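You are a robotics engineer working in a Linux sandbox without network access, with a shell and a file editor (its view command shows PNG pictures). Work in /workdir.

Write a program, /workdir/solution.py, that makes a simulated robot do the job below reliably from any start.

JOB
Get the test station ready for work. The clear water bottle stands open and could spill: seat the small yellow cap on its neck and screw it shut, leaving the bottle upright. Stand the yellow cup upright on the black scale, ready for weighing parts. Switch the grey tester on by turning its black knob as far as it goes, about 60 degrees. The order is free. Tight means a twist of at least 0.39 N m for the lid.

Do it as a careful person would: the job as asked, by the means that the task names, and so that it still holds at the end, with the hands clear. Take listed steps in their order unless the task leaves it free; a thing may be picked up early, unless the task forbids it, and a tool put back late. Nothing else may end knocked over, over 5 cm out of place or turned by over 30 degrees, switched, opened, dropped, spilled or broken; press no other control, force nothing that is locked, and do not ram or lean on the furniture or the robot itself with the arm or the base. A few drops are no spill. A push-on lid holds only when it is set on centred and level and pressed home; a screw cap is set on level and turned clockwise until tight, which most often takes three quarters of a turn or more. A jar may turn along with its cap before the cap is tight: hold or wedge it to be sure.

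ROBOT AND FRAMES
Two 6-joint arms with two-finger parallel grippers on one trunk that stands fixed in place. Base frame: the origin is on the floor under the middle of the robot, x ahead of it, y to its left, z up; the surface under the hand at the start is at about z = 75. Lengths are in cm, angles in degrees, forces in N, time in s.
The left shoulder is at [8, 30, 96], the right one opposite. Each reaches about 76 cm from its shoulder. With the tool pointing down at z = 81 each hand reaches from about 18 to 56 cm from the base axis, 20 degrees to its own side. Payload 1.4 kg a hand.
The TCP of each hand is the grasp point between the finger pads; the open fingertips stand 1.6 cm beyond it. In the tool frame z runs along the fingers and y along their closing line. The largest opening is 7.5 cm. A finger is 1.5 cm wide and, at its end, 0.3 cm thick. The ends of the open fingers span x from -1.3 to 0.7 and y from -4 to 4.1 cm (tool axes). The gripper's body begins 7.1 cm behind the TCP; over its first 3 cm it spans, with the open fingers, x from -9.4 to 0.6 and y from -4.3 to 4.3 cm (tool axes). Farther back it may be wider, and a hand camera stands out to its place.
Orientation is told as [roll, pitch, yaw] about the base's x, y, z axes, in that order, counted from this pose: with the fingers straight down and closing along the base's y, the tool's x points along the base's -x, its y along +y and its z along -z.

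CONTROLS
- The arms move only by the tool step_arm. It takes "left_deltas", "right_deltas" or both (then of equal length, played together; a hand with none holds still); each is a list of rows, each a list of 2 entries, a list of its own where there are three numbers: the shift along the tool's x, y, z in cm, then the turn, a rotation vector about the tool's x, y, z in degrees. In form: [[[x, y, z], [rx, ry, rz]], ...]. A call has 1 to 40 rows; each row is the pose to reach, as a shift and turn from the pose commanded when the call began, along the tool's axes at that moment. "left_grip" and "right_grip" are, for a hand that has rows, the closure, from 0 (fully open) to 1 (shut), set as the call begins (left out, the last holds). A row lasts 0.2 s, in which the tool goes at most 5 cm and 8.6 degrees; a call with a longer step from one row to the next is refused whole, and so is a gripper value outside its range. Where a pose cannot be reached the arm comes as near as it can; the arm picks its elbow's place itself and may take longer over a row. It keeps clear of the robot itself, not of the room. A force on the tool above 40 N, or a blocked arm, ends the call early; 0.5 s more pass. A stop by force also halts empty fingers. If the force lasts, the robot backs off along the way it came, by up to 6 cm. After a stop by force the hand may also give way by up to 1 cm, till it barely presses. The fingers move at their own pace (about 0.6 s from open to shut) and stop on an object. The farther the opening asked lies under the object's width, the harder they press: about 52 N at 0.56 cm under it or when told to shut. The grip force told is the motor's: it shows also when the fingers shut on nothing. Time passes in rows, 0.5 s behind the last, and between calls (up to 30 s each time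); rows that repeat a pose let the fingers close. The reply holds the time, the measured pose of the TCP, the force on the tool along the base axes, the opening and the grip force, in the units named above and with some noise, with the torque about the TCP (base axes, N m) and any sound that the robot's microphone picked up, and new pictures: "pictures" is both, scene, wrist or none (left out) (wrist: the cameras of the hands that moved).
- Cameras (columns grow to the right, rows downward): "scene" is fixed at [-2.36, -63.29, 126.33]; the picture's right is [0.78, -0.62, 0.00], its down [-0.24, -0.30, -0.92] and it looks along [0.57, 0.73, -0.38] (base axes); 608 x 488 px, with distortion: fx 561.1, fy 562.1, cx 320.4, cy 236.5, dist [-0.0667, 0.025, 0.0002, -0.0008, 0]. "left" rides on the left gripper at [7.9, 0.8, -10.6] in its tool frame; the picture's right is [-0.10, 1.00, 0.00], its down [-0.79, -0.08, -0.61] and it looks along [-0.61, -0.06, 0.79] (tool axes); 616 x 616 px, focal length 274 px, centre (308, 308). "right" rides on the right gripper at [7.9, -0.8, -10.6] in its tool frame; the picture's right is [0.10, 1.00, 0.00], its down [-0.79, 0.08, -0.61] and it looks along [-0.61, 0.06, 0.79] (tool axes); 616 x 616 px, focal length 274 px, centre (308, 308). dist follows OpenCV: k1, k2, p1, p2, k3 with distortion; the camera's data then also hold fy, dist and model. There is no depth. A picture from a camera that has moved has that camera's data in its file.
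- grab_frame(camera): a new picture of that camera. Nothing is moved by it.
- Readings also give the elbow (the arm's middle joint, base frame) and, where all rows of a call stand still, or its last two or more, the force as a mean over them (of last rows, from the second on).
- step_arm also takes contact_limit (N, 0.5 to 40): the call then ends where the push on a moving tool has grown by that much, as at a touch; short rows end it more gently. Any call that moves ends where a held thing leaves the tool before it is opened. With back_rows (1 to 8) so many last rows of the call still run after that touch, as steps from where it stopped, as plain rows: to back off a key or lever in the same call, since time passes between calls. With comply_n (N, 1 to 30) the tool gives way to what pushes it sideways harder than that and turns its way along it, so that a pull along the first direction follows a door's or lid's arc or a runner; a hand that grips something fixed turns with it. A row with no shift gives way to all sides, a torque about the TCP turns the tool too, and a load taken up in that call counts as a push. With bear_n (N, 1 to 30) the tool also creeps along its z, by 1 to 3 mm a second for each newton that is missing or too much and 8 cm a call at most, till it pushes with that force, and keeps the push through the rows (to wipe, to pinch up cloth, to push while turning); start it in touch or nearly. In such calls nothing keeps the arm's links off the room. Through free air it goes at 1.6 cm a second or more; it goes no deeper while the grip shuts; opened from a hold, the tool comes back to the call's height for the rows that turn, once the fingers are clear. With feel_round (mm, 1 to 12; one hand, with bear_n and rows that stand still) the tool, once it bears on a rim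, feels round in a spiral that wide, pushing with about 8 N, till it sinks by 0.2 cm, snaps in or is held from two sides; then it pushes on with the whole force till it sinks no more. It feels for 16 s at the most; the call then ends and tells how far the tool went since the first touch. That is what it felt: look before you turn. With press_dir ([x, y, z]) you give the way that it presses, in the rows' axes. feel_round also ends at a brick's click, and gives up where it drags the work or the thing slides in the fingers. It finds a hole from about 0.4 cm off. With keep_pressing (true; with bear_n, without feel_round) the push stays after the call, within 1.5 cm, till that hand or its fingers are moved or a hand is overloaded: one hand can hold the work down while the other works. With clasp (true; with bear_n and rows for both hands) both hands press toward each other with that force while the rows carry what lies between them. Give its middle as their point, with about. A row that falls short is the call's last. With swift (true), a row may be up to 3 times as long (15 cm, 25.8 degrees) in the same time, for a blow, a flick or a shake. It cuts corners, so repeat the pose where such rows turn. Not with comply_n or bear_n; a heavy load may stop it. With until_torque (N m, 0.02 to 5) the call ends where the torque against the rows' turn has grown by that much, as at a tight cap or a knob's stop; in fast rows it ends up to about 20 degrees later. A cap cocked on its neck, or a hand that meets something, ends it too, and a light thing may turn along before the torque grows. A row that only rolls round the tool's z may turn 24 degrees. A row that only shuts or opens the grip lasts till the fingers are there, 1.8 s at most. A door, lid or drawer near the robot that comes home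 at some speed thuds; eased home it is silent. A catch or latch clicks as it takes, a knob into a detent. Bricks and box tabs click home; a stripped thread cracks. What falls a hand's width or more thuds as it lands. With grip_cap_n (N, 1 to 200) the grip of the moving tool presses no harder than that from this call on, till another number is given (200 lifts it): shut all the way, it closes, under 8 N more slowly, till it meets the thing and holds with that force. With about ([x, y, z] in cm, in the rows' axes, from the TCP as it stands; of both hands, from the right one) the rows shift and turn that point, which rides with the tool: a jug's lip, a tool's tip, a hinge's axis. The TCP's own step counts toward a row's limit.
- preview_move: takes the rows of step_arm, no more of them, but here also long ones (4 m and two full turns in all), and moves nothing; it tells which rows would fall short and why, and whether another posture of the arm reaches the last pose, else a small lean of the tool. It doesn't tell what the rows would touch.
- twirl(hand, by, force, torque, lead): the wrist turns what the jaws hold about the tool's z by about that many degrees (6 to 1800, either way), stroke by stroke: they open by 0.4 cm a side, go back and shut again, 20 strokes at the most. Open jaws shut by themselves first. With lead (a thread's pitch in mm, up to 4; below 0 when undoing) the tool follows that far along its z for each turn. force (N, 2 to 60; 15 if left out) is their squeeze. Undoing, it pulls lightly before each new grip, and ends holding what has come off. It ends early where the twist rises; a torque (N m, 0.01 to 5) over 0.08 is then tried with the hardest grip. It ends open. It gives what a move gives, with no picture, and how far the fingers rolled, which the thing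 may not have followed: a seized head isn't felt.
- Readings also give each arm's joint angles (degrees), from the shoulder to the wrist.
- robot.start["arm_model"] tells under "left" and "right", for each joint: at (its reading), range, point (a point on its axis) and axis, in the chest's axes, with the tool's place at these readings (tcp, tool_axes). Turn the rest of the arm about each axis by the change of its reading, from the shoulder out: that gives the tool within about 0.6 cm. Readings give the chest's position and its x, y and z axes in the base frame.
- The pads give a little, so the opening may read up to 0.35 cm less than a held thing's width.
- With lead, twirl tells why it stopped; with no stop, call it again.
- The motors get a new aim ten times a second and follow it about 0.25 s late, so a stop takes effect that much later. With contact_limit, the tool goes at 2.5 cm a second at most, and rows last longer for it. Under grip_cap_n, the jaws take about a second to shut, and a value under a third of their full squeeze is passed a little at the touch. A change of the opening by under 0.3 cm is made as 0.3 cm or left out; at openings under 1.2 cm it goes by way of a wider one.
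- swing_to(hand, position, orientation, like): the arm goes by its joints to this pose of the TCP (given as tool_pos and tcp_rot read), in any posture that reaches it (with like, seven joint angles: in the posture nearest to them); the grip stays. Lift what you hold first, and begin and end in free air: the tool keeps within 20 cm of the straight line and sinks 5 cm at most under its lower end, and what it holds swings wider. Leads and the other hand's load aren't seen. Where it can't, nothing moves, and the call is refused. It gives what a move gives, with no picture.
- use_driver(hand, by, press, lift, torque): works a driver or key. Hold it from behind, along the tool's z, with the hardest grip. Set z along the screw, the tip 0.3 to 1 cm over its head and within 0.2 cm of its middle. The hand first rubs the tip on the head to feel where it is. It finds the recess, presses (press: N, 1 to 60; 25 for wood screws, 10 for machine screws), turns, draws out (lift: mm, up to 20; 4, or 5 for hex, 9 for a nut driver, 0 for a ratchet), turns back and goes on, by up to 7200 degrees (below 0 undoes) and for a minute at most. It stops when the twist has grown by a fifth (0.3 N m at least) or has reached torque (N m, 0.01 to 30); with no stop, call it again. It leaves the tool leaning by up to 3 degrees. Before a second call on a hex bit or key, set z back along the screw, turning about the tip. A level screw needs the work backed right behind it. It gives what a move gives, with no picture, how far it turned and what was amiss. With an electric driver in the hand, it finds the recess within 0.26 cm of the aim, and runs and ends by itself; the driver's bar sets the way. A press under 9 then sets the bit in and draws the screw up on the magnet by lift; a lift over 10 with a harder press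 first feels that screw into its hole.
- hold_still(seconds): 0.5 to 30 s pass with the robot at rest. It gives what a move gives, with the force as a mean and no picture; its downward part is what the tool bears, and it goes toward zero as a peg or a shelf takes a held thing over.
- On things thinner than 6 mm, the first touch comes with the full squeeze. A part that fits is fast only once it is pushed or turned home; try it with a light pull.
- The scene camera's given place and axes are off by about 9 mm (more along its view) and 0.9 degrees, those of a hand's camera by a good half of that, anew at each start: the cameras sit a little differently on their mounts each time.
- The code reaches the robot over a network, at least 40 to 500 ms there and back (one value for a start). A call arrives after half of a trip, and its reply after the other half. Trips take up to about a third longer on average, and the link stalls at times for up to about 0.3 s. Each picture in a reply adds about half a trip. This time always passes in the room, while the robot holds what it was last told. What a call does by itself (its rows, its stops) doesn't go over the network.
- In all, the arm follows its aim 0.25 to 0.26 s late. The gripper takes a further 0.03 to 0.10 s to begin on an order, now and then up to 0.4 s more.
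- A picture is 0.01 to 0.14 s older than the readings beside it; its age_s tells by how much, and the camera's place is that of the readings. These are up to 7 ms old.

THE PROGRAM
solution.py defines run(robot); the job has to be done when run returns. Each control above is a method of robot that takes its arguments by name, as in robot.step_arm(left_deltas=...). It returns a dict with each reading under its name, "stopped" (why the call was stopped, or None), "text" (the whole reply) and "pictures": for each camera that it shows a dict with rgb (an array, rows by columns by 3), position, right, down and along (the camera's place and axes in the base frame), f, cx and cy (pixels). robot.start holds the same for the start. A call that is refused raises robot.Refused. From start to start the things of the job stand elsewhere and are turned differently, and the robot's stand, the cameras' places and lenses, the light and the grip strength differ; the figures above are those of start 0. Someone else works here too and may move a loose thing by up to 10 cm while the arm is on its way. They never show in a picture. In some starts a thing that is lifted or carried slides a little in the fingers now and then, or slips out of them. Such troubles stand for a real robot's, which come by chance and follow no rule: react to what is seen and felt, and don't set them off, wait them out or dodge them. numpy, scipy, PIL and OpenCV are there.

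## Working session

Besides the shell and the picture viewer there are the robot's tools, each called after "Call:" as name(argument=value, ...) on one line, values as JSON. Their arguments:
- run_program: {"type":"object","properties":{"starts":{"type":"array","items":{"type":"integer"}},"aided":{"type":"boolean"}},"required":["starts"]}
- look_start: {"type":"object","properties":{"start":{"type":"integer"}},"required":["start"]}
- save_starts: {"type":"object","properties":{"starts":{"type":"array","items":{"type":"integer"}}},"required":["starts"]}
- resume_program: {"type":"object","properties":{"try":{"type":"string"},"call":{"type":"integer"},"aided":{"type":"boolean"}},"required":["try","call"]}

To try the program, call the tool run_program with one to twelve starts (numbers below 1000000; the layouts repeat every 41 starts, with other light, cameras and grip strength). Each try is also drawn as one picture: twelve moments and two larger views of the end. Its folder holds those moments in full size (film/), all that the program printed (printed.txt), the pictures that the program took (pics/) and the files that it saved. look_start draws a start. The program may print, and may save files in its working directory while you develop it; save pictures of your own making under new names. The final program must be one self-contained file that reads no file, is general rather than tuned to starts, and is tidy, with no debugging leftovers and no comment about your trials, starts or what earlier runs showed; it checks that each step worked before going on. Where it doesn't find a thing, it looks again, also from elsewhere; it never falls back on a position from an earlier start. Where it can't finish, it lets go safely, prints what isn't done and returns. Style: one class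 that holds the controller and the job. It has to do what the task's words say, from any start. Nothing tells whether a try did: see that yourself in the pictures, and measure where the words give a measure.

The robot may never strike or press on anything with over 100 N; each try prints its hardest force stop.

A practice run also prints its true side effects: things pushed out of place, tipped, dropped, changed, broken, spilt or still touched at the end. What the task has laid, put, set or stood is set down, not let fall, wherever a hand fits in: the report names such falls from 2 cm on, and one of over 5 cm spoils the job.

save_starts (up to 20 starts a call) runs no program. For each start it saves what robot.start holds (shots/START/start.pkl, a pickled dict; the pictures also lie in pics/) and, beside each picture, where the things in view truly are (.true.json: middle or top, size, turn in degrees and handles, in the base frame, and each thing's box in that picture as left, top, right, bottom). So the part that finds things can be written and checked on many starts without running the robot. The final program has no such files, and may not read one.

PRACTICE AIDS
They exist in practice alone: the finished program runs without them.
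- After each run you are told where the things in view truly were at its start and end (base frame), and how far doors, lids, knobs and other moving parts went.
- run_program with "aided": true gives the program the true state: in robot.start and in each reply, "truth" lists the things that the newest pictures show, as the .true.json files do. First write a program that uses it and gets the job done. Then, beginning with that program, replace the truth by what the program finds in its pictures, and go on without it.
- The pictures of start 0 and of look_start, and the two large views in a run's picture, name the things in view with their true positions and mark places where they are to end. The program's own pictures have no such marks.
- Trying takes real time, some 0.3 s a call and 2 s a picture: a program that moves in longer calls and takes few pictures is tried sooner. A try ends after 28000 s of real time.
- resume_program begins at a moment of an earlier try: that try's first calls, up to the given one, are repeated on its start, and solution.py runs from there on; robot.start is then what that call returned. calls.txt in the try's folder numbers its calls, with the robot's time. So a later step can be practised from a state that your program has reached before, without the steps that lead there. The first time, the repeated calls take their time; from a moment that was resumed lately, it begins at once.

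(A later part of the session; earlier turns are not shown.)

Call:
run_program(starts=[649179,679295,943890,880872,710807,829801,702126,928458,883300,626339,652111,810768])

```text
start 649179: the program ran to its end; ended at 337 s after 178 calls; force stops 0; side effects: none; picture: runs/054_start649179/film.png
truly, at the start (base frame, cm): plastic cup middle [39.6, -16.0, 80.0], turned 170.0 degrees; bench scale pan top [66.3, -26.7, 76.8], turned -135.0 degrees; tester power knob middle [77.7, -10.1, 79.0], turned to 0.0 degrees (shut 0.0, open 60.0); water bottle middle [58.5, 23.3, 85.6], turned 79.0 degrees; batch card middle [37.5, -36.1, 75.1], turned -131.0 degrees; test switch lever middle [46.0, -24.7, 75.3], turned to -0.0 degrees (shut 0.0, open 16.0); test switch middle [47.0, -23.7, 75.3], turned -135.0 degrees; rubber stamp middle [47.4, -43.1, 78.9], turned -125.0 degrees; marker pen middle [53.0, -36.1, 75.9], turned -50.0 degrees; bench scale tare button middle [55.1, -23.3, 76.9], slid to -0.0 (shut 0.0, open 0.2); ink pad middle [28.8, -46.1, 75.8], turned -135.0 degrees; sponge middle [41.7, -53.0, 76.6]; switch wire middle [56.4, -12.9, 75.1]; switch wire middle [57.8, -14.2, 75.1]; bench scale middle [65.1, -25.5, 75.9], turned -135.0 degrees; lid middle [66.5, 17.0, 75.6], turned -135.0 degrees
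truly, at the end (base frame, cm): plastic cup middle [64.4, -26.9, 81.8], turned 173.0 degrees; bench scale pan top [66.3, -26.7, 76.8], turned -135.0 degrees; tester power knob middle [77.7, -10.1, 79.0], turned to 60.0 degrees (shut 0.0, open 60.0); water bottle middle [58.6, 23.2, 85.6], turned 79.0 degrees; ink pad middle [28.8, -46.1, 75.8], turned -135.0 degrees; batch card middle [37.5, -36.1, 75.1], turned -131.0 degrees; rubber stamp middle [47.4, -43.1, 78.9], turned -125.0 degrees; lid middle [58.6, 23.2, 96.0], turned -84.0 degrees; sponge middle [41.7, -53.0, 76.6]; pliers middle [27.5, -57.6, 75.8], turned -40.0 degrees; test switch lever middle [46.0, -24.7, 75.3], turned to -0.0 degrees (shut 0.0, open 16.0); test switch middle [47.0, -23.7, 75.3], turned -135.0 degrees; marker pen middle [53.0, -36.1, 75.9], turned -50.0 degrees; bench scale tare button middle [55.1, -23.3, 76.9], slid to -0.0 (shut 0.0, open 0.2)
truly, parts that move: tester power knob turns from 0 (shut) to 60 (open) degrees: 0 at the start, 0 to 60 on the way, 60 at the end; test switch lever turns from 0 (shut) to 16 (open) degrees: -0 at the start, -0 to -0 on the way, -0 at the end; bench scale tare button slides from 0 (shut) to 2 (open) mm: -0 at the start, -0 to -0 on the way, -0 at the end; top bench pedestal drawer slides from 0 (shut) to 455 (open) mm: 0 at the start, 0 to 0 on the way, 0 at the end; tenth switch lever turns from 0 (shut) to 16 (open) degrees: -0 at the start, -0 to -0 on the way, -0 at the end; first switch lever turns from 0 (shut) to 16 (open) degrees: -0 at the start, -0 to -0 on the way, -0 at the end
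The cap is home, with a twist of 0.71 N m.
The test station is ready.

start 679295: the program ran to its end; ended at 335 s after 173 calls; force stops 0; side effects: none; picture: runs/054_start679295/film.png
truly, at the start (base frame, cm): plastic cup middle [48.3, -4.9, 80.0], turned 166.0 degrees; bench scale pan top [62.8, -23.2, 76.8], turned -135.0 degrees; tester power knob middle [74.2, -6.6, 79.0], turned to 0.0 degrees (shut 0.0, open 60.0); water bottle middle [44.5, 6.0, 85.6], turned 29.0 degrees; batch card middle [33.9, -32.5, 75.1], turned -131.0 degrees; rubber stamp middle [43.8, -39.6, 78.9], turned -125.0 degrees; test switch lever middle [42.5, -21.2, 75.3], turned to -0.0 degrees (shut 0.0, open 16.0); marker pen middle [49.5, -32.5, 75.9], turned -50.0 degrees; test switch middle [43.5, -20.2, 75.3], turned -135.0 degrees; bench scale tare button middle [51.5, -19.7, 76.9], slid to -0.0 (shut 0.0, open 0.2); sponge middle [38.2, -49.5, 76.6]; ink pad middle [25.3, -42.6, 75.8], turned -135.0 degrees; bench scale middle [61.5, -21.9, 75.9], turned -135.0 degrees; switch wire middle [54.2, -10.7, 75.1]; lid middle [62.9, 20.5, 75.6], turned -135.0 degrees; switch wire middle [52.9, -9.4, 75.1]
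truly, at the end (base frame, cm): plastic cup middle [63.7, -23.0, 81.8], turned 140.0 degrees; bench scale pan top [62.8, -23.2, 76.8], turned -135.0 degrees; tester power knob middle [74.2, -6.6, 79.0], turned to 60.0 degrees (shut 0.0, open 60.0); water bottle middle [44.8, 6.4, 85.6], turned 21.0 degrees; ink pad middle [25.3, -42.6, 75.8], turned -135.0 degrees; batch card middle [33.9, -32.5, 75.1], turned -131.0 degrees; rubber stamp middle [43.8, -39.6, 78.9], turned -125.0 degrees; sponge middle [38.2, -49.5, 76.6]; pliers middle [24.0, -54.0, 75.8], turned -40.0 degrees; marker pen middle [49.5, -32.5, 75.9], turned -50.0 degrees; test switch lever middle [42.5, -21.2, 75.3], turned to -0.0 degrees (shut 0.0, open 16.0); lid middle [44.8, 6.4, 96.0], turned -24.0 degrees; test switch middle [43.5, -20.2, 75.3], turned -135.0 degrees; bench scale tare button middle [51.5, -19.7, 76.9], slid to -0.0 (shut 0.0, open 0.2); parts bin middle [49.1, -66.1, 81.2], turned -135.0 degrees; parts bin middle [61.9, -53.4, 81.2], turned -135.0 degrees
truly, parts that move: tester power knob turns from 0 (shut) to 60 (open) degrees: 0 at the start, 0 to 60 on the way, 60 at the end; test switch lever turns from 0 (shut) to 16 (open) degrees: -0 at the start, -0 to -0 on the way, -0 at the end; bench scale tare button slides from 0 (shut) to 2 (open) mm: -0 at the start, -0 to -0 on the way, -0 at the end; tenth switch lever turns from 0 (shut) to 16 (open) degrees: -0 at the start, -0 to -0 on the way, -0 at the end; first switch lever turns from 0 (shut) to 16 (open) degrees: -0 at the start, -0 to -0 on the way, -0 at the end
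The cap is home, with a twist of 0.71 N m.
The test station is ready.

start 943890: the program ran to its end; ended at 393 s after 192 calls; force stops 0; side effects: none; picture: runs/054_start943890/film.png
truly, at the start (base frame, cm): plastic cup middle [40.2, -10.5, 80.0], turned -134.0 degrees; bench scale pan top [65.8, 3.0, 76.8], turned -90.0 degrees; tester power knob middle [62.1, 22.8, 79.0], turned to 0.0 degrees (shut 0.0, open 60.0); water bottle middle [24.3, 14.4, 85.6], turned 91.0 degrees; lid middle [35.0, 34.0, 75.6], turned -90.0 degrees; thin wire end middle [34.7, 39.8, 75.1], turned -79.0 degrees; ink pad middle [53.0, -37.2, 75.8], turned -90.0 degrees; batch card middle [52.0, -24.0, 75.1], turned -86.0 degrees; plug block middle [51.7, 38.8, 75.7], turned -91.0 degrees; plug block middle [55.3, 39.3, 75.4], turned -86.0 degrees; black wire middle [52.4, 46.1, 75.3]; plug block middle [59.4, 38.8, 75.4], turned -91.0 degrees; test switch lever middle [50.0, -9.9, 75.3], turned to -0.0 degrees (shut 0.0, open 16.0); red wire middle [54.1, 46.4, 75.3]; test switch middle [50.0, -8.5, 75.3], turned -90.0 degrees; switch wire middle [33.6, 52.3, 75.1]
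truly, at the end (base frame, cm): plastic cup middle [66.5, 3.3, 81.8], turned -126.0 degrees; bench scale pan top [65.8, 3.0, 76.8], turned -90.0 degrees; tester power knob middle [62.1, 22.8, 79.0], turned to 60.0 degrees (shut 0.0, open 60.0); water bottle middle [24.3, 14.5, 85.6], turned 91.0 degrees; lid middle [24.3, 14.5, 96.0], turned -23.0 degrees; switch wire middle [33.6, 52.3, 75.1]; ink pad middle [53.0, -37.2, 75.8], turned -90.0 degrees; plug block middle [51.7, 38.8, 75.7], turned -91.0 degrees; plug block middle [55.3, 39.3, 75.4], turned -86.0 degrees; batch card middle [52.0, -24.0, 75.1], turned -86.0 degrees; plug block middle [59.4, 38.8, 75.4], turned -91.0 degrees; pliers middle [60.2, -46.3, 75.8], turned 5.0 degrees; black wire middle [60.4, 46.1, 75.3]; plug block middle [63.3, 39.3, 75.4], turned -86.0 degrees; red wire middle [62.1, 46.4, 75.3]; test switch lever middle [50.0, -9.9, 75.3], turned to -0.0 degrees (shut 0.0, open 16.0)
truly, parts that move: tester power knob turns from 0 (shut) to 60 (open) degrees: 0 at the start, 0 to 60 on the way, 60 at the end; test switch lever turns from 0 (shut) to 16 (open) degrees: -0 at the start, -0 to -0 on the way, -0 at the end; first switch lever turns from 0 (shut) to 16 (open) degrees: -0 at the start, -0 to -0 on the way, -0 at the end; bench scale tare button slides from 0 (shut) to 2 (open) mm: -0 at the start, -0 to -0 on the way, -0 at the end; tenth switch lever turns from 0 (shut) to 16 (open) degrees: -0 at the start, -0 to -0 on the way, -0 at the end
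The cap is home, with a twist of 0.82 N m.
The test station is ready.

start 880872: the program ran to its end; ended at 398 s after 176 calls; force stops 0; side effects: none; picture: runs/054_start880872/film.png
truly, at the start (base frame, cm): plastic cup middle [33.6, -3.2, 80.0], turned -34.0 degrees; bench scale pan top [62.8, -23.2, 76.8], turned -135.0 degrees; tester power knob middle [74.2, -6.6, 79.0], turned to 0.0 degrees (shut 0.0, open 60.0); water bottle middle [53.1, 2.8, 85.6], turned 2.0 degrees; batch card middle [33.9, -32.5, 75.1], turned -131.0 degrees; rubber stamp middle [43.8, -39.6, 78.9], turned -125.0 degrees; test switch lever middle [42.5, -21.2, 75.3], turned to -0.0 degrees (shut 0.0, open 16.0); marker pen middle [49.5, -32.5, 75.9], turned -50.0 degrees; test switch middle [43.5, -20.2, 75.3], turned -135.0 degrees; bench scale tare button middle [51.5, -19.7, 76.9], slid to -0.0 (shut 0.0, open 0.2); sponge middle [38.2, -49.5, 76.6]; ink pad middle [25.3, -42.6, 75.8], turned -135.0 degrees; bench scale middle [61.5, -21.9, 75.9], turned -135.0 degrees; switch wire middle [54.2, -10.7, 75.1]; switch wire middle [52.9, -9.4, 75.1]; lid middle [62.9, 20.5, 75.6], turned -135.0 degrees
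truly, at the end (base frame, cm): plastic cup middle [63.8, -23.2, 81.8], turned -75.0 degrees; bench scale pan top [62.8, -23.2, 76.8], turned -135.0 degrees; tester power knob middle [74.2, -6.6, 79.0], turned to 60.0 degrees (shut 0.0, open 60.0); water bottle middle [53.3, 3.0, 85.6], turned -3.0 degrees; ink pad middle [25.3, -42.6, 75.8], turned -135.0 degrees; batch card middle [33.9, -32.5, 75.1], turned -131.0 degrees; rubber stamp middle [43.8, -39.6, 78.9], turned -125.0 degrees; sponge middle [38.2, -49.5, 76.6]; pliers middle [24.0, -54.0, 75.8], turned -40.0 degrees; marker pen middle [49.5, -32.5, 75.9], turned -50.0 degrees; test switch lever middle [42.5, -21.2, 75.3], turned to -0.0 degrees (shut 0.0, open 16.0); test switch middle [43.5, -20.2, 75.3], turned -135.0 degrees; bench scale tare button middle [51.5, -19.7, 76.9], slid to -0.0 (shut 0.0, open 0.2); parts bin middle [49.1, -66.1, 81.2], turned -135.0 degrees; lid middle [53.3, 3.0, 96.0], turned -23.0 degrees; parts bin middle [61.9, -53.4, 81.2], turned -135.0 degrees
truly, parts that move: tester power knob turns from 0 (shut) to 60 (open) degrees: 0 at the start, 0 to 60 on the way, 60 at the end; test switch lever turns from 0 (shut) to 16 (open) degrees: -0 at the start, -0 to -0 on the way, -0 at the end; bench scale tare button slides from 0 (shut) to 2 (open) mm: -0 at the start, -0 to -0 on the way, -0 at the end; tenth switch lever turns from 0 (shut) to 16 (open) degrees: -0 at the start, -0 to -0 on the way, -0 at the end; first switch lever turns from 0 (shut) to 16 (open) degrees: -0 at the start, -0 to -0 on the way, -0 at the end
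The cap is home, with a twist of 0.71 N m.
The test station is ready.

start 710807: the program ran to its end; ended at 367 s after 173 calls; force stops 0; side effects: none; picture: runs/054_start710807/film.png
truly, at the start (base frame, cm): plastic cup middle [46.0, -4.6, 80.0], turned 180.0 degrees; bench scale pan top [62.8, -30.3, 76.8], turned -135.0 degrees; tester power knob middle [74.2, -13.7, 79.0], turned to 0.0 degrees (shut 0.0, open 60.0); water bottle middle [44.3, 10.9, 85.6], turned 126.0 degrees; test switch lever middle [42.5, -28.2, 75.3], turned to -0.0 degrees (shut 0.0, open 16.0); test switch middle [43.5, -27.3, 75.3], turned -135.0 degrees; bench scale tare button middle [51.5, -26.8, 76.9], slid to -0.0 (shut 0.0, open 0.2); batch card middle [33.9, -39.6, 75.1], turned -131.0 degrees; marker pen middle [49.5, -39.6, 75.9], turned -50.0 degrees; rubber stamp middle [43.8, -46.7, 78.9], turned -125.0 degrees; switch wire middle [52.9, -16.5, 75.1]; switch wire middle [54.2, -17.8, 75.1]; bench scale middle [61.5, -29.0, 75.9], turned -135.0 degrees; ink pad middle [25.3, -49.6, 75.8], turned -135.0 degrees; sponge middle [38.2, -56.6, 76.6]; lid middle [62.9, 13.4, 75.6], turned -135.0 degrees
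truly, at the end (base frame, cm): plastic cup middle [63.8, -30.2, 81.8], turned 158.0 degrees; bench scale pan top [62.8, -30.3, 76.8], turned -135.0 degrees; tester power knob middle [74.2, -13.7, 79.0], turned to 60.0 degrees (shut 0.0, open 60.0); water bottle middle [44.3, 11.3, 85.6], turned 116.0 degrees; batch card middle [33.9, -39.6, 75.1], turned -131.0 degrees; ink pad middle [25.3, -49.6, 75.8], turned -135.0 degrees; rubber stamp middle [43.8, -46.7, 78.9], turned -125.0 degrees; lid middle [44.3, 11.3, 96.0], turned 37.0 degrees; test switch lever middle [42.5, -28.2, 75.3], turned to -0.0 degrees (shut 0.0, open 16.0); test switch middle [43.5, -27.3, 75.3], turned -135.0 degrees; sponge middle [38.2, -56.6, 76.6]; marker pen middle [49.5, -39.6, 75.9], turned -50.0 degrees; bench scale tare button middle [51.5, -26.8, 76.9], slid to -0.0 (shut 0.0, open 0.2); pliers middle [24.0, -61.1, 75.8], turned -40.0 degrees; switch wire middle [52.9, -16.5, 75.1]; switch wire middle [54.2, -17.8, 75.1]
truly, parts that move: tester power knob turns from 0 (shut) to 60 (open) degrees: 0 at the start, 0 to 60 on the way, 60 at the end; test switch lever turns from 0 (shut) to 16 (open) degrees: -0 at the start, -0 to -0 on the way, -0 at the end; bench scale tare button slides from 0 (shut) to 2 (open) mm: -0 at the start, -0 to -0 on the way, -0 at the end; first switch lever turns from 0 (shut) to 16 (open) degrees: -0 at the start, -0 to -0 on the way, -0 at the end; tenth switch lever turns from 0 (shut) to 16 (open) degrees: -0 at the start, -0 to -0 on the way, -0 at the end
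The cap is home, with a twist of 0.74 N m.
The test station is ready.

start 829801: the program ran to its end; ended at 395 s after 176 calls; force stops 0; side effects: none; picture: runs/054_start829801/film.png
truly, at the start (base frame, cm): plastic cup middle [30.3, -9.5, 80.0], turned -174.0 degrees; bench scale pan top [62.8, -23.2, 76.8], turned -135.0 degrees; tester power knob middle [74.2, -6.6, 79.0], turned to 0.0 degrees (shut 0.0, open 60.0); water bottle middle [50.5, 8.8, 85.6], turned -18.0 degrees; batch card middle [33.9, -32.5, 75.1], turned -131.0 degrees; rubber stamp middle [43.8, -39.6, 78.9], turned -125.0 degrees; test switch lever middle [42.5, -21.2, 75.3], turned to -0.0 degrees (shut 0.0, open 16.0); marker pen middle [49.5, -32.5, 75.9], turned -50.0 degrees; test switch middle [43.5, -20.2, 75.3], turned -135.0 degrees; bench scale tare button middle [51.5, -19.7, 76.9], slid to -0.0 (shut 0.0, open 0.2); sponge middle [38.2, -49.5, 76.6]; ink pad middle [25.3, -42.6, 75.8], turned -135.0 degrees; bench scale middle [61.5, -21.9, 75.9], turned -135.0 degrees; switch wire middle [54.2, -10.7, 75.1]; switch wire middle [52.9, -9.4, 75.1]; lid middle [62.9, 20.5, 75.6], turned -135.0 degrees
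truly, at the end (base frame, cm): plastic cup middle [63.7, -23.0, 81.8], turned 150.0 degrees; bench scale pan top [62.8, -23.2, 76.8], turned -135.0 degrees; tester power knob middle [74.2, -6.6, 79.0], turned to 60.0 degrees (shut 0.0, open 60.0); water bottle middle [50.6, 8.7, 85.6], turned -19.0 degrees; ink pad middle [25.3, -42.6, 75.8], turned -135.0 degrees; batch card middle [33.9, -32.5, 75.1], turned -131.0 degrees; rubber stamp middle [43.8, -39.6, 78.9], turned -125.0 degrees; sponge middle [38.2, -49.5, 76.6]; pliers middle [24.0, -54.0, 75.8], turned -40.0 degrees; marker pen middle [49.5, -32.5, 75.9], turned -50.0 degrees; test switch lever middle [42.5, -21.2, 75.3], turned to -0.0 degrees (shut 0.0, open 16.0); test switch middle [43.5, -20.2, 75.3], turned -135.0 degrees; lid middle [50.6, 8.7, 96.0], turned -12.0 degrees; bench scale tare button middle [51.5, -19.7, 76.9], slid to -0.0 (shut 0.0, open 0.2); parts bin middle [49.1, -66.1, 81.2], turned -135.0 degrees; parts bin middle [61.9, -53.4, 81.2], turned -135.0 degrees
truly, parts that move: tester power knob turns from 0 (shut) to 60 (open) degrees: 0 at the start, 0 to 60 on the way, 60 at the end; test switch lever turns from 0 (shut) to 16 (open) degrees: -0 at the start, -0 to -0 on the way, -0 at the end; bench scale tare button slides from 0 (shut) to 2 (open) mm: -0 at the start, -0 to -0 on the way, -0 at the end
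The cap is home, with a twist of 0.69 N m.
The test station is ready.

start 702126: the program ran to its end; ended at 392 s after 178 calls; force stops 0; side effects: none; picture: runs/054_start702126/film.png
truly, at the start (base frame, cm): plastic cup middle [34.6, -2.1, 80.0], turned 1.0 degrees; bench scale pan top [59.3, -26.7, 76.8], turned -135.0 degrees; tester power knob middle [70.7, -10.1, 79.0], turned to 0.0 degrees (shut 0.0, open 60.0); water bottle middle [55.4, 4.6, 85.6], turned 165.0 degrees; test switch lever middle [39.0, -24.7, 75.3], turned to -0.0 degrees (shut 0.0, open 16.0); test switch middle [39.9, -23.7, 75.3], turned -135.0 degrees; marker pen middle [46.0, -36.1, 75.9], turned -50.0 degrees; bench scale tare button middle [48.0, -23.3, 76.9], slid to -0.0 (shut 0.0, open 0.2); rubber stamp middle [40.3, -43.1, 78.9], turned -125.0 degrees; batch card middle [30.4, -36.1, 75.1], turned -131.0 degrees; bench scale middle [58.0, -25.5, 75.9], turned -135.0 degrees; switch wire middle [50.7, -14.2, 75.1]; switch wire middle [49.4, -12.9, 75.1]; sponge middle [34.6, -53.0, 76.6]; lid middle [59.4, 17.0, 75.6], turned -135.0 degrees; ink pad middle [21.8, -46.1, 75.8], turned -135.0 degrees
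truly, at the end (base frame, cm): plastic cup middle [60.2, -26.7, 81.8], turned -44.0 degrees; bench scale pan top [59.3, -26.7, 76.8], turned -135.0 degrees; tester power knob middle [70.7, -10.1, 79.0], turned to 60.0 degrees (shut 0.0, open 60.0); water bottle middle [55.5, 4.6, 85.6], turned 164.0 degrees; rubber stamp middle [40.3, -43.1, 78.9], turned -125.0 degrees; batch card middle [30.4, -36.1, 75.1], turned -131.0 degrees; ink pad middle [21.8, -46.1, 75.8], turned -135.0 degrees; sponge middle [34.6, -53.0, 76.6]; marker pen middle [46.0, -36.1, 75.9], turned -50.0 degrees; test switch lever middle [39.0, -24.7, 75.3], turned to -0.0 degrees (shut 0.0, open 16.0); test switch middle [39.9, -23.7, 75.3], turned -135.0 degrees; pliers middle [20.4, -57.6, 75.8], turned -40.0 degrees; bench scale tare button middle [48.0, -23.3, 76.9], slid to -0.0 (shut 0.0, open 0.2); bench scale middle [58.0, -25.5, 75.9], turned -135.0 degrees; parts bin middle [58.3, -56.9, 81.2], turned -135.0 degrees; switch wire middle [50.7, -14.2, 75.1]
truly, parts that move: tester power knob turns from 0 (shut) to 60 (open) degrees: 0 at the start, 0 to 60 on the way, 60 at the end; test switch lever turns from 0 (shut) to 16 (open) degrees: -0 at the start, -0 to -0 on the way, -0 at the end; bench scale tare button slides from 0 (shut) to 2 (open) mm: -0 at the start, -0 to -0 on the way, -0 at the end
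The cap is home, with a twist of 0.72 N m.
The test station is ready.

start 928458: the program ran to its end; ended at 346 s after 169 calls; force stops 0; side effects: none; picture: runs/054_start928458/film.png
truly, at the start (base frame, cm): plastic cup middle [33.2, 0.1, 80.0], turned -19.0 degrees; bench scale pan top [62.8, -23.2, 76.8], turned -135.0 degrees; tester power knob middle [74.2, -6.6, 79.0], turned to 0.0 degrees (shut 0.0, open 60.0); water bottle middle [47.7, 18.7, 85.6], turned 39.0 degrees; batch card middle [33.9, -32.5, 75.1], turned -131.0 degrees; rubber stamp middle [43.8, -39.6, 78.9], turned -125.0 degrees; marker pen middle [49.5, -32.5, 75.9], turned -50.0 degrees; test switch lever middle [42.5, -21.2, 75.3], turned to -0.0 degrees (shut 0.0, open 16.0); test switch middle [43.5, -20.2, 75.3], turned -135.0 degrees; bench scale tare button middle [51.5, -19.7, 76.9], slid to -0.0 (shut 0.0, open 0.2); sponge middle [38.2, -49.5, 76.6]; ink pad middle [25.3, -42.6, 75.8], turned -135.0 degrees; bench scale middle [61.5, -21.9, 75.9], turned -135.0 degrees; switch wire middle [54.2, -10.7, 75.1]; switch wire middle [52.9, -9.4, 75.1]; lid middle [62.9, 20.5, 75.6], turned -135.0 degrees
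truly, at the end (base frame, cm): plastic cup middle [63.5, -23.3, 81.8], turned -61.0 degrees; bench scale pan top [62.8, -23.2, 76.8], turned -135.0 degrees; tester power knob middle [74.2, -6.6, 79.0], turned to 60.0 degrees (shut 0.0, open 60.0); water bottle middle [47.9, 18.6, 85.6], turned 37.0 degrees; lid middle [47.9, 18.6, 96.0], turned 11.0 degrees; ink pad middle [25.3, -42.6, 75.8], turned -135.0 degrees; batch card middle [33.9, -32.5, 75.1], turned -131.0 degrees; rubber stamp middle [43.8, -39.6, 78.9], turned -125.0 degrees; sponge middle [38.2, -49.5, 76.6]; pliers middle [24.0, -54.0, 75.8], turned -40.0 degrees; marker pen middle [49.5, -32.5, 75.9], turned -50.0 degrees; test switch lever middle [42.5, -21.2, 75.3], turned to -0.0 degrees (shut 0.0, open 16.0); test switch middle [43.5, -20.2, 75.3], turned -135.0 degrees; bench scale tare button middle [51.5, -19.7, 76.9], slid to -0.0 (shut 0.0, open 0.2); parts bin middle [49.1, -66.1, 81.2], turned -135.0 degrees; parts bin middle [61.9, -53.4, 81.2], turned -135.0 degrees
truly, parts that move: tester power knob turns from 0 (shut) to 60 (open) degrees: 0 at the start, 0 to 60 on the way, 60 at the end; test switch lever turns from 0 (shut) to 16 (open) degrees: -0 at the start, -0 to -0 on the way, -0 at the end; bench scale tare button slides from 0 (shut) to 2 (open) mm: -0 at the start, -0 to -0 on the way, -0 at the end; first switch lever turns from 0 (shut) to 16 (open) degrees: -0 at the start, -0 to -0 on the way, -0 at the end; tenth switch lever turns from 0 (shut) to 16 (open) degrees: -0 at the start, -0 to -0 on the way, -0 at the end
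The cap is home, with a twist of 0.76 N m.
The test station is ready.

start 883300: the program ran to its end; ended at 386 s after 199 calls; force stops 0; side effects: none; picture: runs/054_start883300/film.png
truly, at the start (base frame, cm): plastic cup middle [30.4, -5.7, 80.0], turned -139.0 degrees; bench scale pan top [62.8, -23.2, 76.8], turned -135.0 degrees; tester power knob middle [74.2, -6.6, 79.0], turned to 0.0 degrees (shut 0.0, open 60.0); water bottle middle [47.7, 2.4, 85.6], turned -176.0 degrees; batch card middle [33.9, -32.5, 75.1], turned -131.0 degrees; rubber stamp middle [43.8, -39.6, 78.9], turned -125.0 degrees; marker pen middle [49.5, -32.5, 75.9], turned -50.0 degrees; test switch lever middle [42.5, -21.2, 75.3], turned to -0.0 degrees (shut 0.0, open 16.0); test switch middle [43.5, -20.2, 75.3], turned -135.0 degrees; bench scale tare button middle [51.5, -19.7, 76.9], slid to -0.0 (shut 0.0, open 0.2); sponge middle [38.2, -49.5, 76.6]; ink pad middle [25.3, -42.6, 75.8], turned -135.0 degrees; bench scale middle [61.5, -21.9, 75.9], turned -135.0 degrees; switch wire middle [54.2, -10.7, 75.1]; lid middle [62.9, 20.5, 75.6], turned -135.0 degrees; switch wire middle [52.9, -9.4, 75.1]
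truly, at the end (base frame, cm): plastic cup middle [63.7, -23.2, 81.8], turned 175.0 degrees; bench scale pan top [62.8, -23.2, 76.8], turned -135.0 degrees; tester power knob middle [74.2, -6.6, 79.0], turned to 60.0 degrees (shut 0.0, open 60.0); water bottle middle [47.8, 2.6, 85.6], turned -177.0 degrees; ink pad middle [25.3, -42.6, 75.8], turned -135.0 degrees; batch card middle [33.9, -32.5, 75.1], turned -131.0 degrees; rubber stamp middle [43.8, -39.6, 78.9], turned -125.0 degrees; sponge middle [38.2, -49.5, 76.6]; pliers middle [24.0, -54.0, 75.8], turned -40.0 degrees; marker pen middle [49.5, -32.5, 75.9], turned -50.0 degrees; test switch lever middle [42.5, -21.2, 75.3], turned to -0.0 degrees (shut 0.0, open 16.0); test switch middle [43.5, -20.2, 75.3], turned -135.0 degrees; bench scale tare button middle [51.5, -19.7, 76.9], slid to -0.0 (shut 0.0, open 0.2); lid middle [47.8, 2.6, 96.0], turned -18.0 degrees; parts bin middle [49.1, -66.1, 81.2], turned -135.0 degrees; parts bin middle [61.9, -53.4, 81.2], turned -135.0 degrees
truly, parts that move: tester power knob turns from 0 (shut) to 60 (open) degrees: 0 at the start, 0 to 60 on the way, 60 at the end; test switch lever turns from 0 (shut) to 16 (open) degrees: -0 at the start, -0 to -0 on the way, -0 at the end; bench scale tare button slides from 0 (shut) to 2 (open) mm: -0 at the start, -0 to -0 on the way, -0 at the end; tenth switch lever turns from 0 (shut) to 16 (open) degrees: -0 at the start, -0 to -0 on the way, -0 at the end; first switch lever turns from 0 (shut) to 16 (open) degrees: -0 at the start, -0 to -0 on the way, -0 at the end
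Trouble: the fingers have missed the cup.
Trouble: the cup has been moved.
The cap is home, with a twist of 0.69 N m.
The test station is ready.

start 626339: the program ran to its end; ended at 351 s after 172 calls; force stops 0; side effects: none; picture: runs/054_start626339/film.png
truly, at the start (base frame, cm): plastic cup middle [30.2, -16.9, 80.0], turned -149.0 degrees; bench scale pan top [62.8, -23.2, 76.8], turned -135.0 degrees; tester power knob middle [74.2, -6.6, 79.0], turned to 0.0 degrees (shut 0.0, open 60.0); water bottle middle [56.5, 9.7, 85.6], turned -37.0 degrees; batch card middle [33.9, -32.5, 75.1], turned -131.0 degrees; rubber stamp middle [43.8, -39.6, 78.9], turned -125.0 degrees; marker pen middle [49.5, -32.5, 75.9], turned -50.0 degrees; test switch lever middle [42.5, -21.2, 75.3], turned to -0.0 degrees (shut 0.0, open 16.0); test switch middle [43.5, -20.2, 75.3], turned -135.0 degrees; bench scale tare button middle [51.5, -19.7, 76.9], slid to -0.0 (shut 0.0, open 0.2); sponge middle [38.2, -49.5, 76.6]; ink pad middle [25.3, -42.6, 75.8], turned -135.0 degrees; bench scale middle [61.5, -21.9, 75.9], turned -135.0 degrees; switch wire middle [54.2, -10.7, 75.1]; lid middle [62.9, 20.5, 75.6], turned -135.0 degrees; switch wire middle [52.9, -9.4, 75.1]
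truly, at the end (base frame, cm): plastic cup middle [63.5, -23.1, 81.8], turned -177.0 degrees; bench scale pan top [62.8, -23.2, 76.8], turned -135.0 degrees; tester power knob middle [74.2, -6.6, 79.0], turned to 60.0 degrees (shut 0.0, open 60.0); water bottle middle [56.7, 9.7, 85.6], turned -38.0 degrees; ink pad middle [25.3, -42.6, 75.8], turned -135.0 degrees; batch card middle [33.9, -32.5, 75.1], turned -131.0 degrees; rubber stamp middle [43.8, -39.6, 78.9], turned -125.0 degrees; sponge middle [38.2, -49.5, 76.6]; pliers middle [24.0, -54.0, 75.8], turned -40.0 degrees; marker pen middle [49.5, -32.5, 75.9], turned -50.0 degrees; test switch lever middle [42.5, -21.2, 75.3], turned to -0.0 degrees (shut 0.0, open 16.0); test switch middle [43.5, -20.2, 75.3], turned -135.0 degrees; bench scale tare button middle [51.5, -19.7, 76.9], slid to -0.0 (shut 0.0, open 0.2); lid middle [56.7, 9.7, 96.0], turned 0.0 degrees; parts bin middle [49.1, -66.1, 81.2], turned -135.0 degrees; parts bin middle [61.9, -53.4, 81.2], turned -135.0 degrees
truly, parts that move: tester power knob turns from 0 (shut) to 60 (open) degrees: 0 at the start, 0 to 60 on the way, 60 at the end; test switch lever turns from 0 (shut) to 16 (open) degrees: -0 at the start, -0 to -0 on the way, -0 at the end; bench scale tare button slides from 0 (shut) to 2 (open) mm: -0 at the start, -0 to -0 on the way, -0 at the end; tenth switch lever turns from 0 (shut) to 16 (open) degrees: -0 at the start, -0 to -0 on the way, -0 at the end
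The cap is home, with a twist of 0.80 N m.
The test station is ready.

start 652111: the program ran to its end; ended at 420 s after 172 calls; force stops 0; side effects: none; picture: runs/054_start652111/film.png
truly, at the start (base frame, cm): plastic cup middle [31.4, -13.6, 80.0], turned 125.0 degrees; bench scale pan top [62.8, -23.2, 76.8], turned -135.0 degrees; tester power knob middle [74.2, -6.6, 79.0], turned to 0.0 degrees (shut 0.0, open 60.0); water bottle middle [47.8, 7.5, 85.6], turned 8.0 degrees; batch card middle [33.9, -32.5, 75.1], turned -131.0 degrees; rubber stamp middle [43.8, -39.6, 78.9], turned -125.0 degrees; test switch lever middle [42.5, -21.2, 75.3], turned to -0.0 degrees (shut 0.0, open 16.0); marker pen middle [49.5, -32.5, 75.9], turned -50.0 degrees; test switch middle [43.5, -20.2, 75.3], turned -135.0 degrees; bench scale tare button middle [51.5, -19.7, 76.9], slid to -0.0 (shut 0.0, open 0.2); sponge middle [38.2, -49.5, 76.6]; ink pad middle [25.3, -42.6, 75.8], turned -135.0 degrees; bench scale middle [61.5, -21.9, 75.9], turned -135.0 degrees; switch wire middle [54.2, -10.7, 75.1]; switch wire middle [52.9, -9.4, 75.1]; lid middle [62.9, 20.5, 75.6], turned -135.0 degrees
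truly, at the end (base frame, cm): plastic cup middle [64.6, -23.1, 81.8], turned 101.0 degrees; bench scale pan top [62.8, -23.2, 76.8], turned -135.0 degrees; tester power knob middle [74.2, -6.6, 79.0], turned to 60.0 degrees (shut 0.0, open 60.0); water bottle middle [47.9, 7.5, 85.6], turned 7.0 degrees; ink pad middle [25.3, -42.6, 75.8], turned -135.0 degrees; batch card middle [33.9, -32.5, 75.1], turned -131.0 degrees; rubber stamp middle [43.8, -39.6, 78.9], turned -125.0 degrees; sponge middle [38.2, -49.5, 76.6]; pliers middle [24.0, -54.0, 75.8], turned -40.0 degrees; marker pen middle [49.5, -32.5, 75.9], turned -50.0 degrees; test switch lever middle [42.5, -21.2, 75.3], turned to -0.0 degrees (shut 0.0, open 16.0); test switch middle [43.5, -20.2, 75.3], turned -135.0 degrees; lid middle [47.9, 7.5, 96.0], turned -33.0 degrees; bench scale tare button middle [51.5, -19.7, 76.9], slid to -0.0 (shut 0.0, open 0.2); parts bin middle [49.1, -66.1, 81.2], turned -135.0 degrees; parts bin middle [61.9, -53.4, 81.2], turned -135.0 degrees
truly, parts that move: tester power knob turns from 0 (shut) to 60 (open) degrees: 0 at the start, 0 to 60 on the way, 60 at the end; test switch lever turns from 0 (shut) to 16 (open) degrees: -0 at the start, -0 to -0 on the way, -0 at the end; bench scale tare button slides from 0 (shut) to 2 (open) mm: -0 at the start, -0 to -0 on the way, -0 at the end; tenth switch lever turns from 0 (shut) to 16 (open) degrees: -0 at the start, -0 to -0 on the way, -0 at the end
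Trouble: the cup has been moved.
The cap is home, with a twist of 0.67 N m.
The test station is ready.

start 810768: the program ran to its end; ended at 330 s after 166 calls; force stops 0; side effects: none; picture: runs/054_start810768/film.png
truly, at the start (base frame, cm): plastic cup middle [47.1, -21.0, 80.0], turned -158.0 degrees; bench scale pan top [80.8, -12.0, 76.8], turned -90.0 degrees; tester power knob middle [77.1, 7.8, 79.0], turned to 0.0 degrees (shut 0.0, open 60.0); water bottle middle [38.7, -6.8, 85.6], turned 55.0 degrees; switch wire middle [48.6, 37.3, 75.1]; first switch lever middle [45.0, 42.1, 75.3], turned to -0.0 degrees (shut 0.0, open 16.0); micro switch middle [45.0, 43.5, 75.3], turned -90.0 degrees; lid middle [50.0, 19.0, 75.6], turned -90.0 degrees; tenth switch lever middle [51.1, 41.9, 75.3], turned to -0.0 degrees (shut 0.0, open 16.0); micro switch middle [51.1, 43.2, 75.4], turned -91.0 degrees; test switch middle [65.0, -23.5, 75.3], turned -90.0 degrees; switch wire middle [48.2, 55.3, 75.1]; switch wire middle [52.0, 54.4, 75.2]; plug block middle [66.7, 23.8, 75.7], turned -91.0 degrees; black wire middle [67.4, 31.1, 75.3]; switch wire middle [50.8, 55.7, 75.3]
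truly, at the end (base frame, cm): plastic cup middle [77.5, -12.9, 81.8], turned -179.0 degrees; bench scale pan top [80.8, -12.0, 76.8], turned -90.0 degrees; tester power knob middle [77.1, 7.8, 79.0], turned to 60.0 degrees (shut 0.0, open 60.0); water bottle middle [38.8, -6.8, 85.6], turned 55.0 degrees; lid middle [38.8, -6.8, 96.0], turned -23.0 degrees; switch wire middle [48.6, 37.3, 75.1]
truly, parts that move: tester power knob turns from 0 (shut) to 60 (open) degrees: 0 at the start, 0 to 60 on the way, 60 at the end; first switch lever turns from 0 (shut) to 16 (open) degrees: -0 at the start, -0 to -0 on the way, -0 at the end; tenth switch lever turns from 0 (shut) to 16 (open) degrees: -0 at the start, -0 to -0 on the way, -0 at the end; bench scale tare button slides from 0 (shut) to 2 (open) mm: -0 at the start, -0 to -0 on the way, -0 at the end; test switch lever turns from 0 (shut) to 16 (open) degrees: -0 at the start, -0 to -0 on the way, -0 at the end
The cap is home, with a twist of 0.68 N m.
The test station is ready.
```

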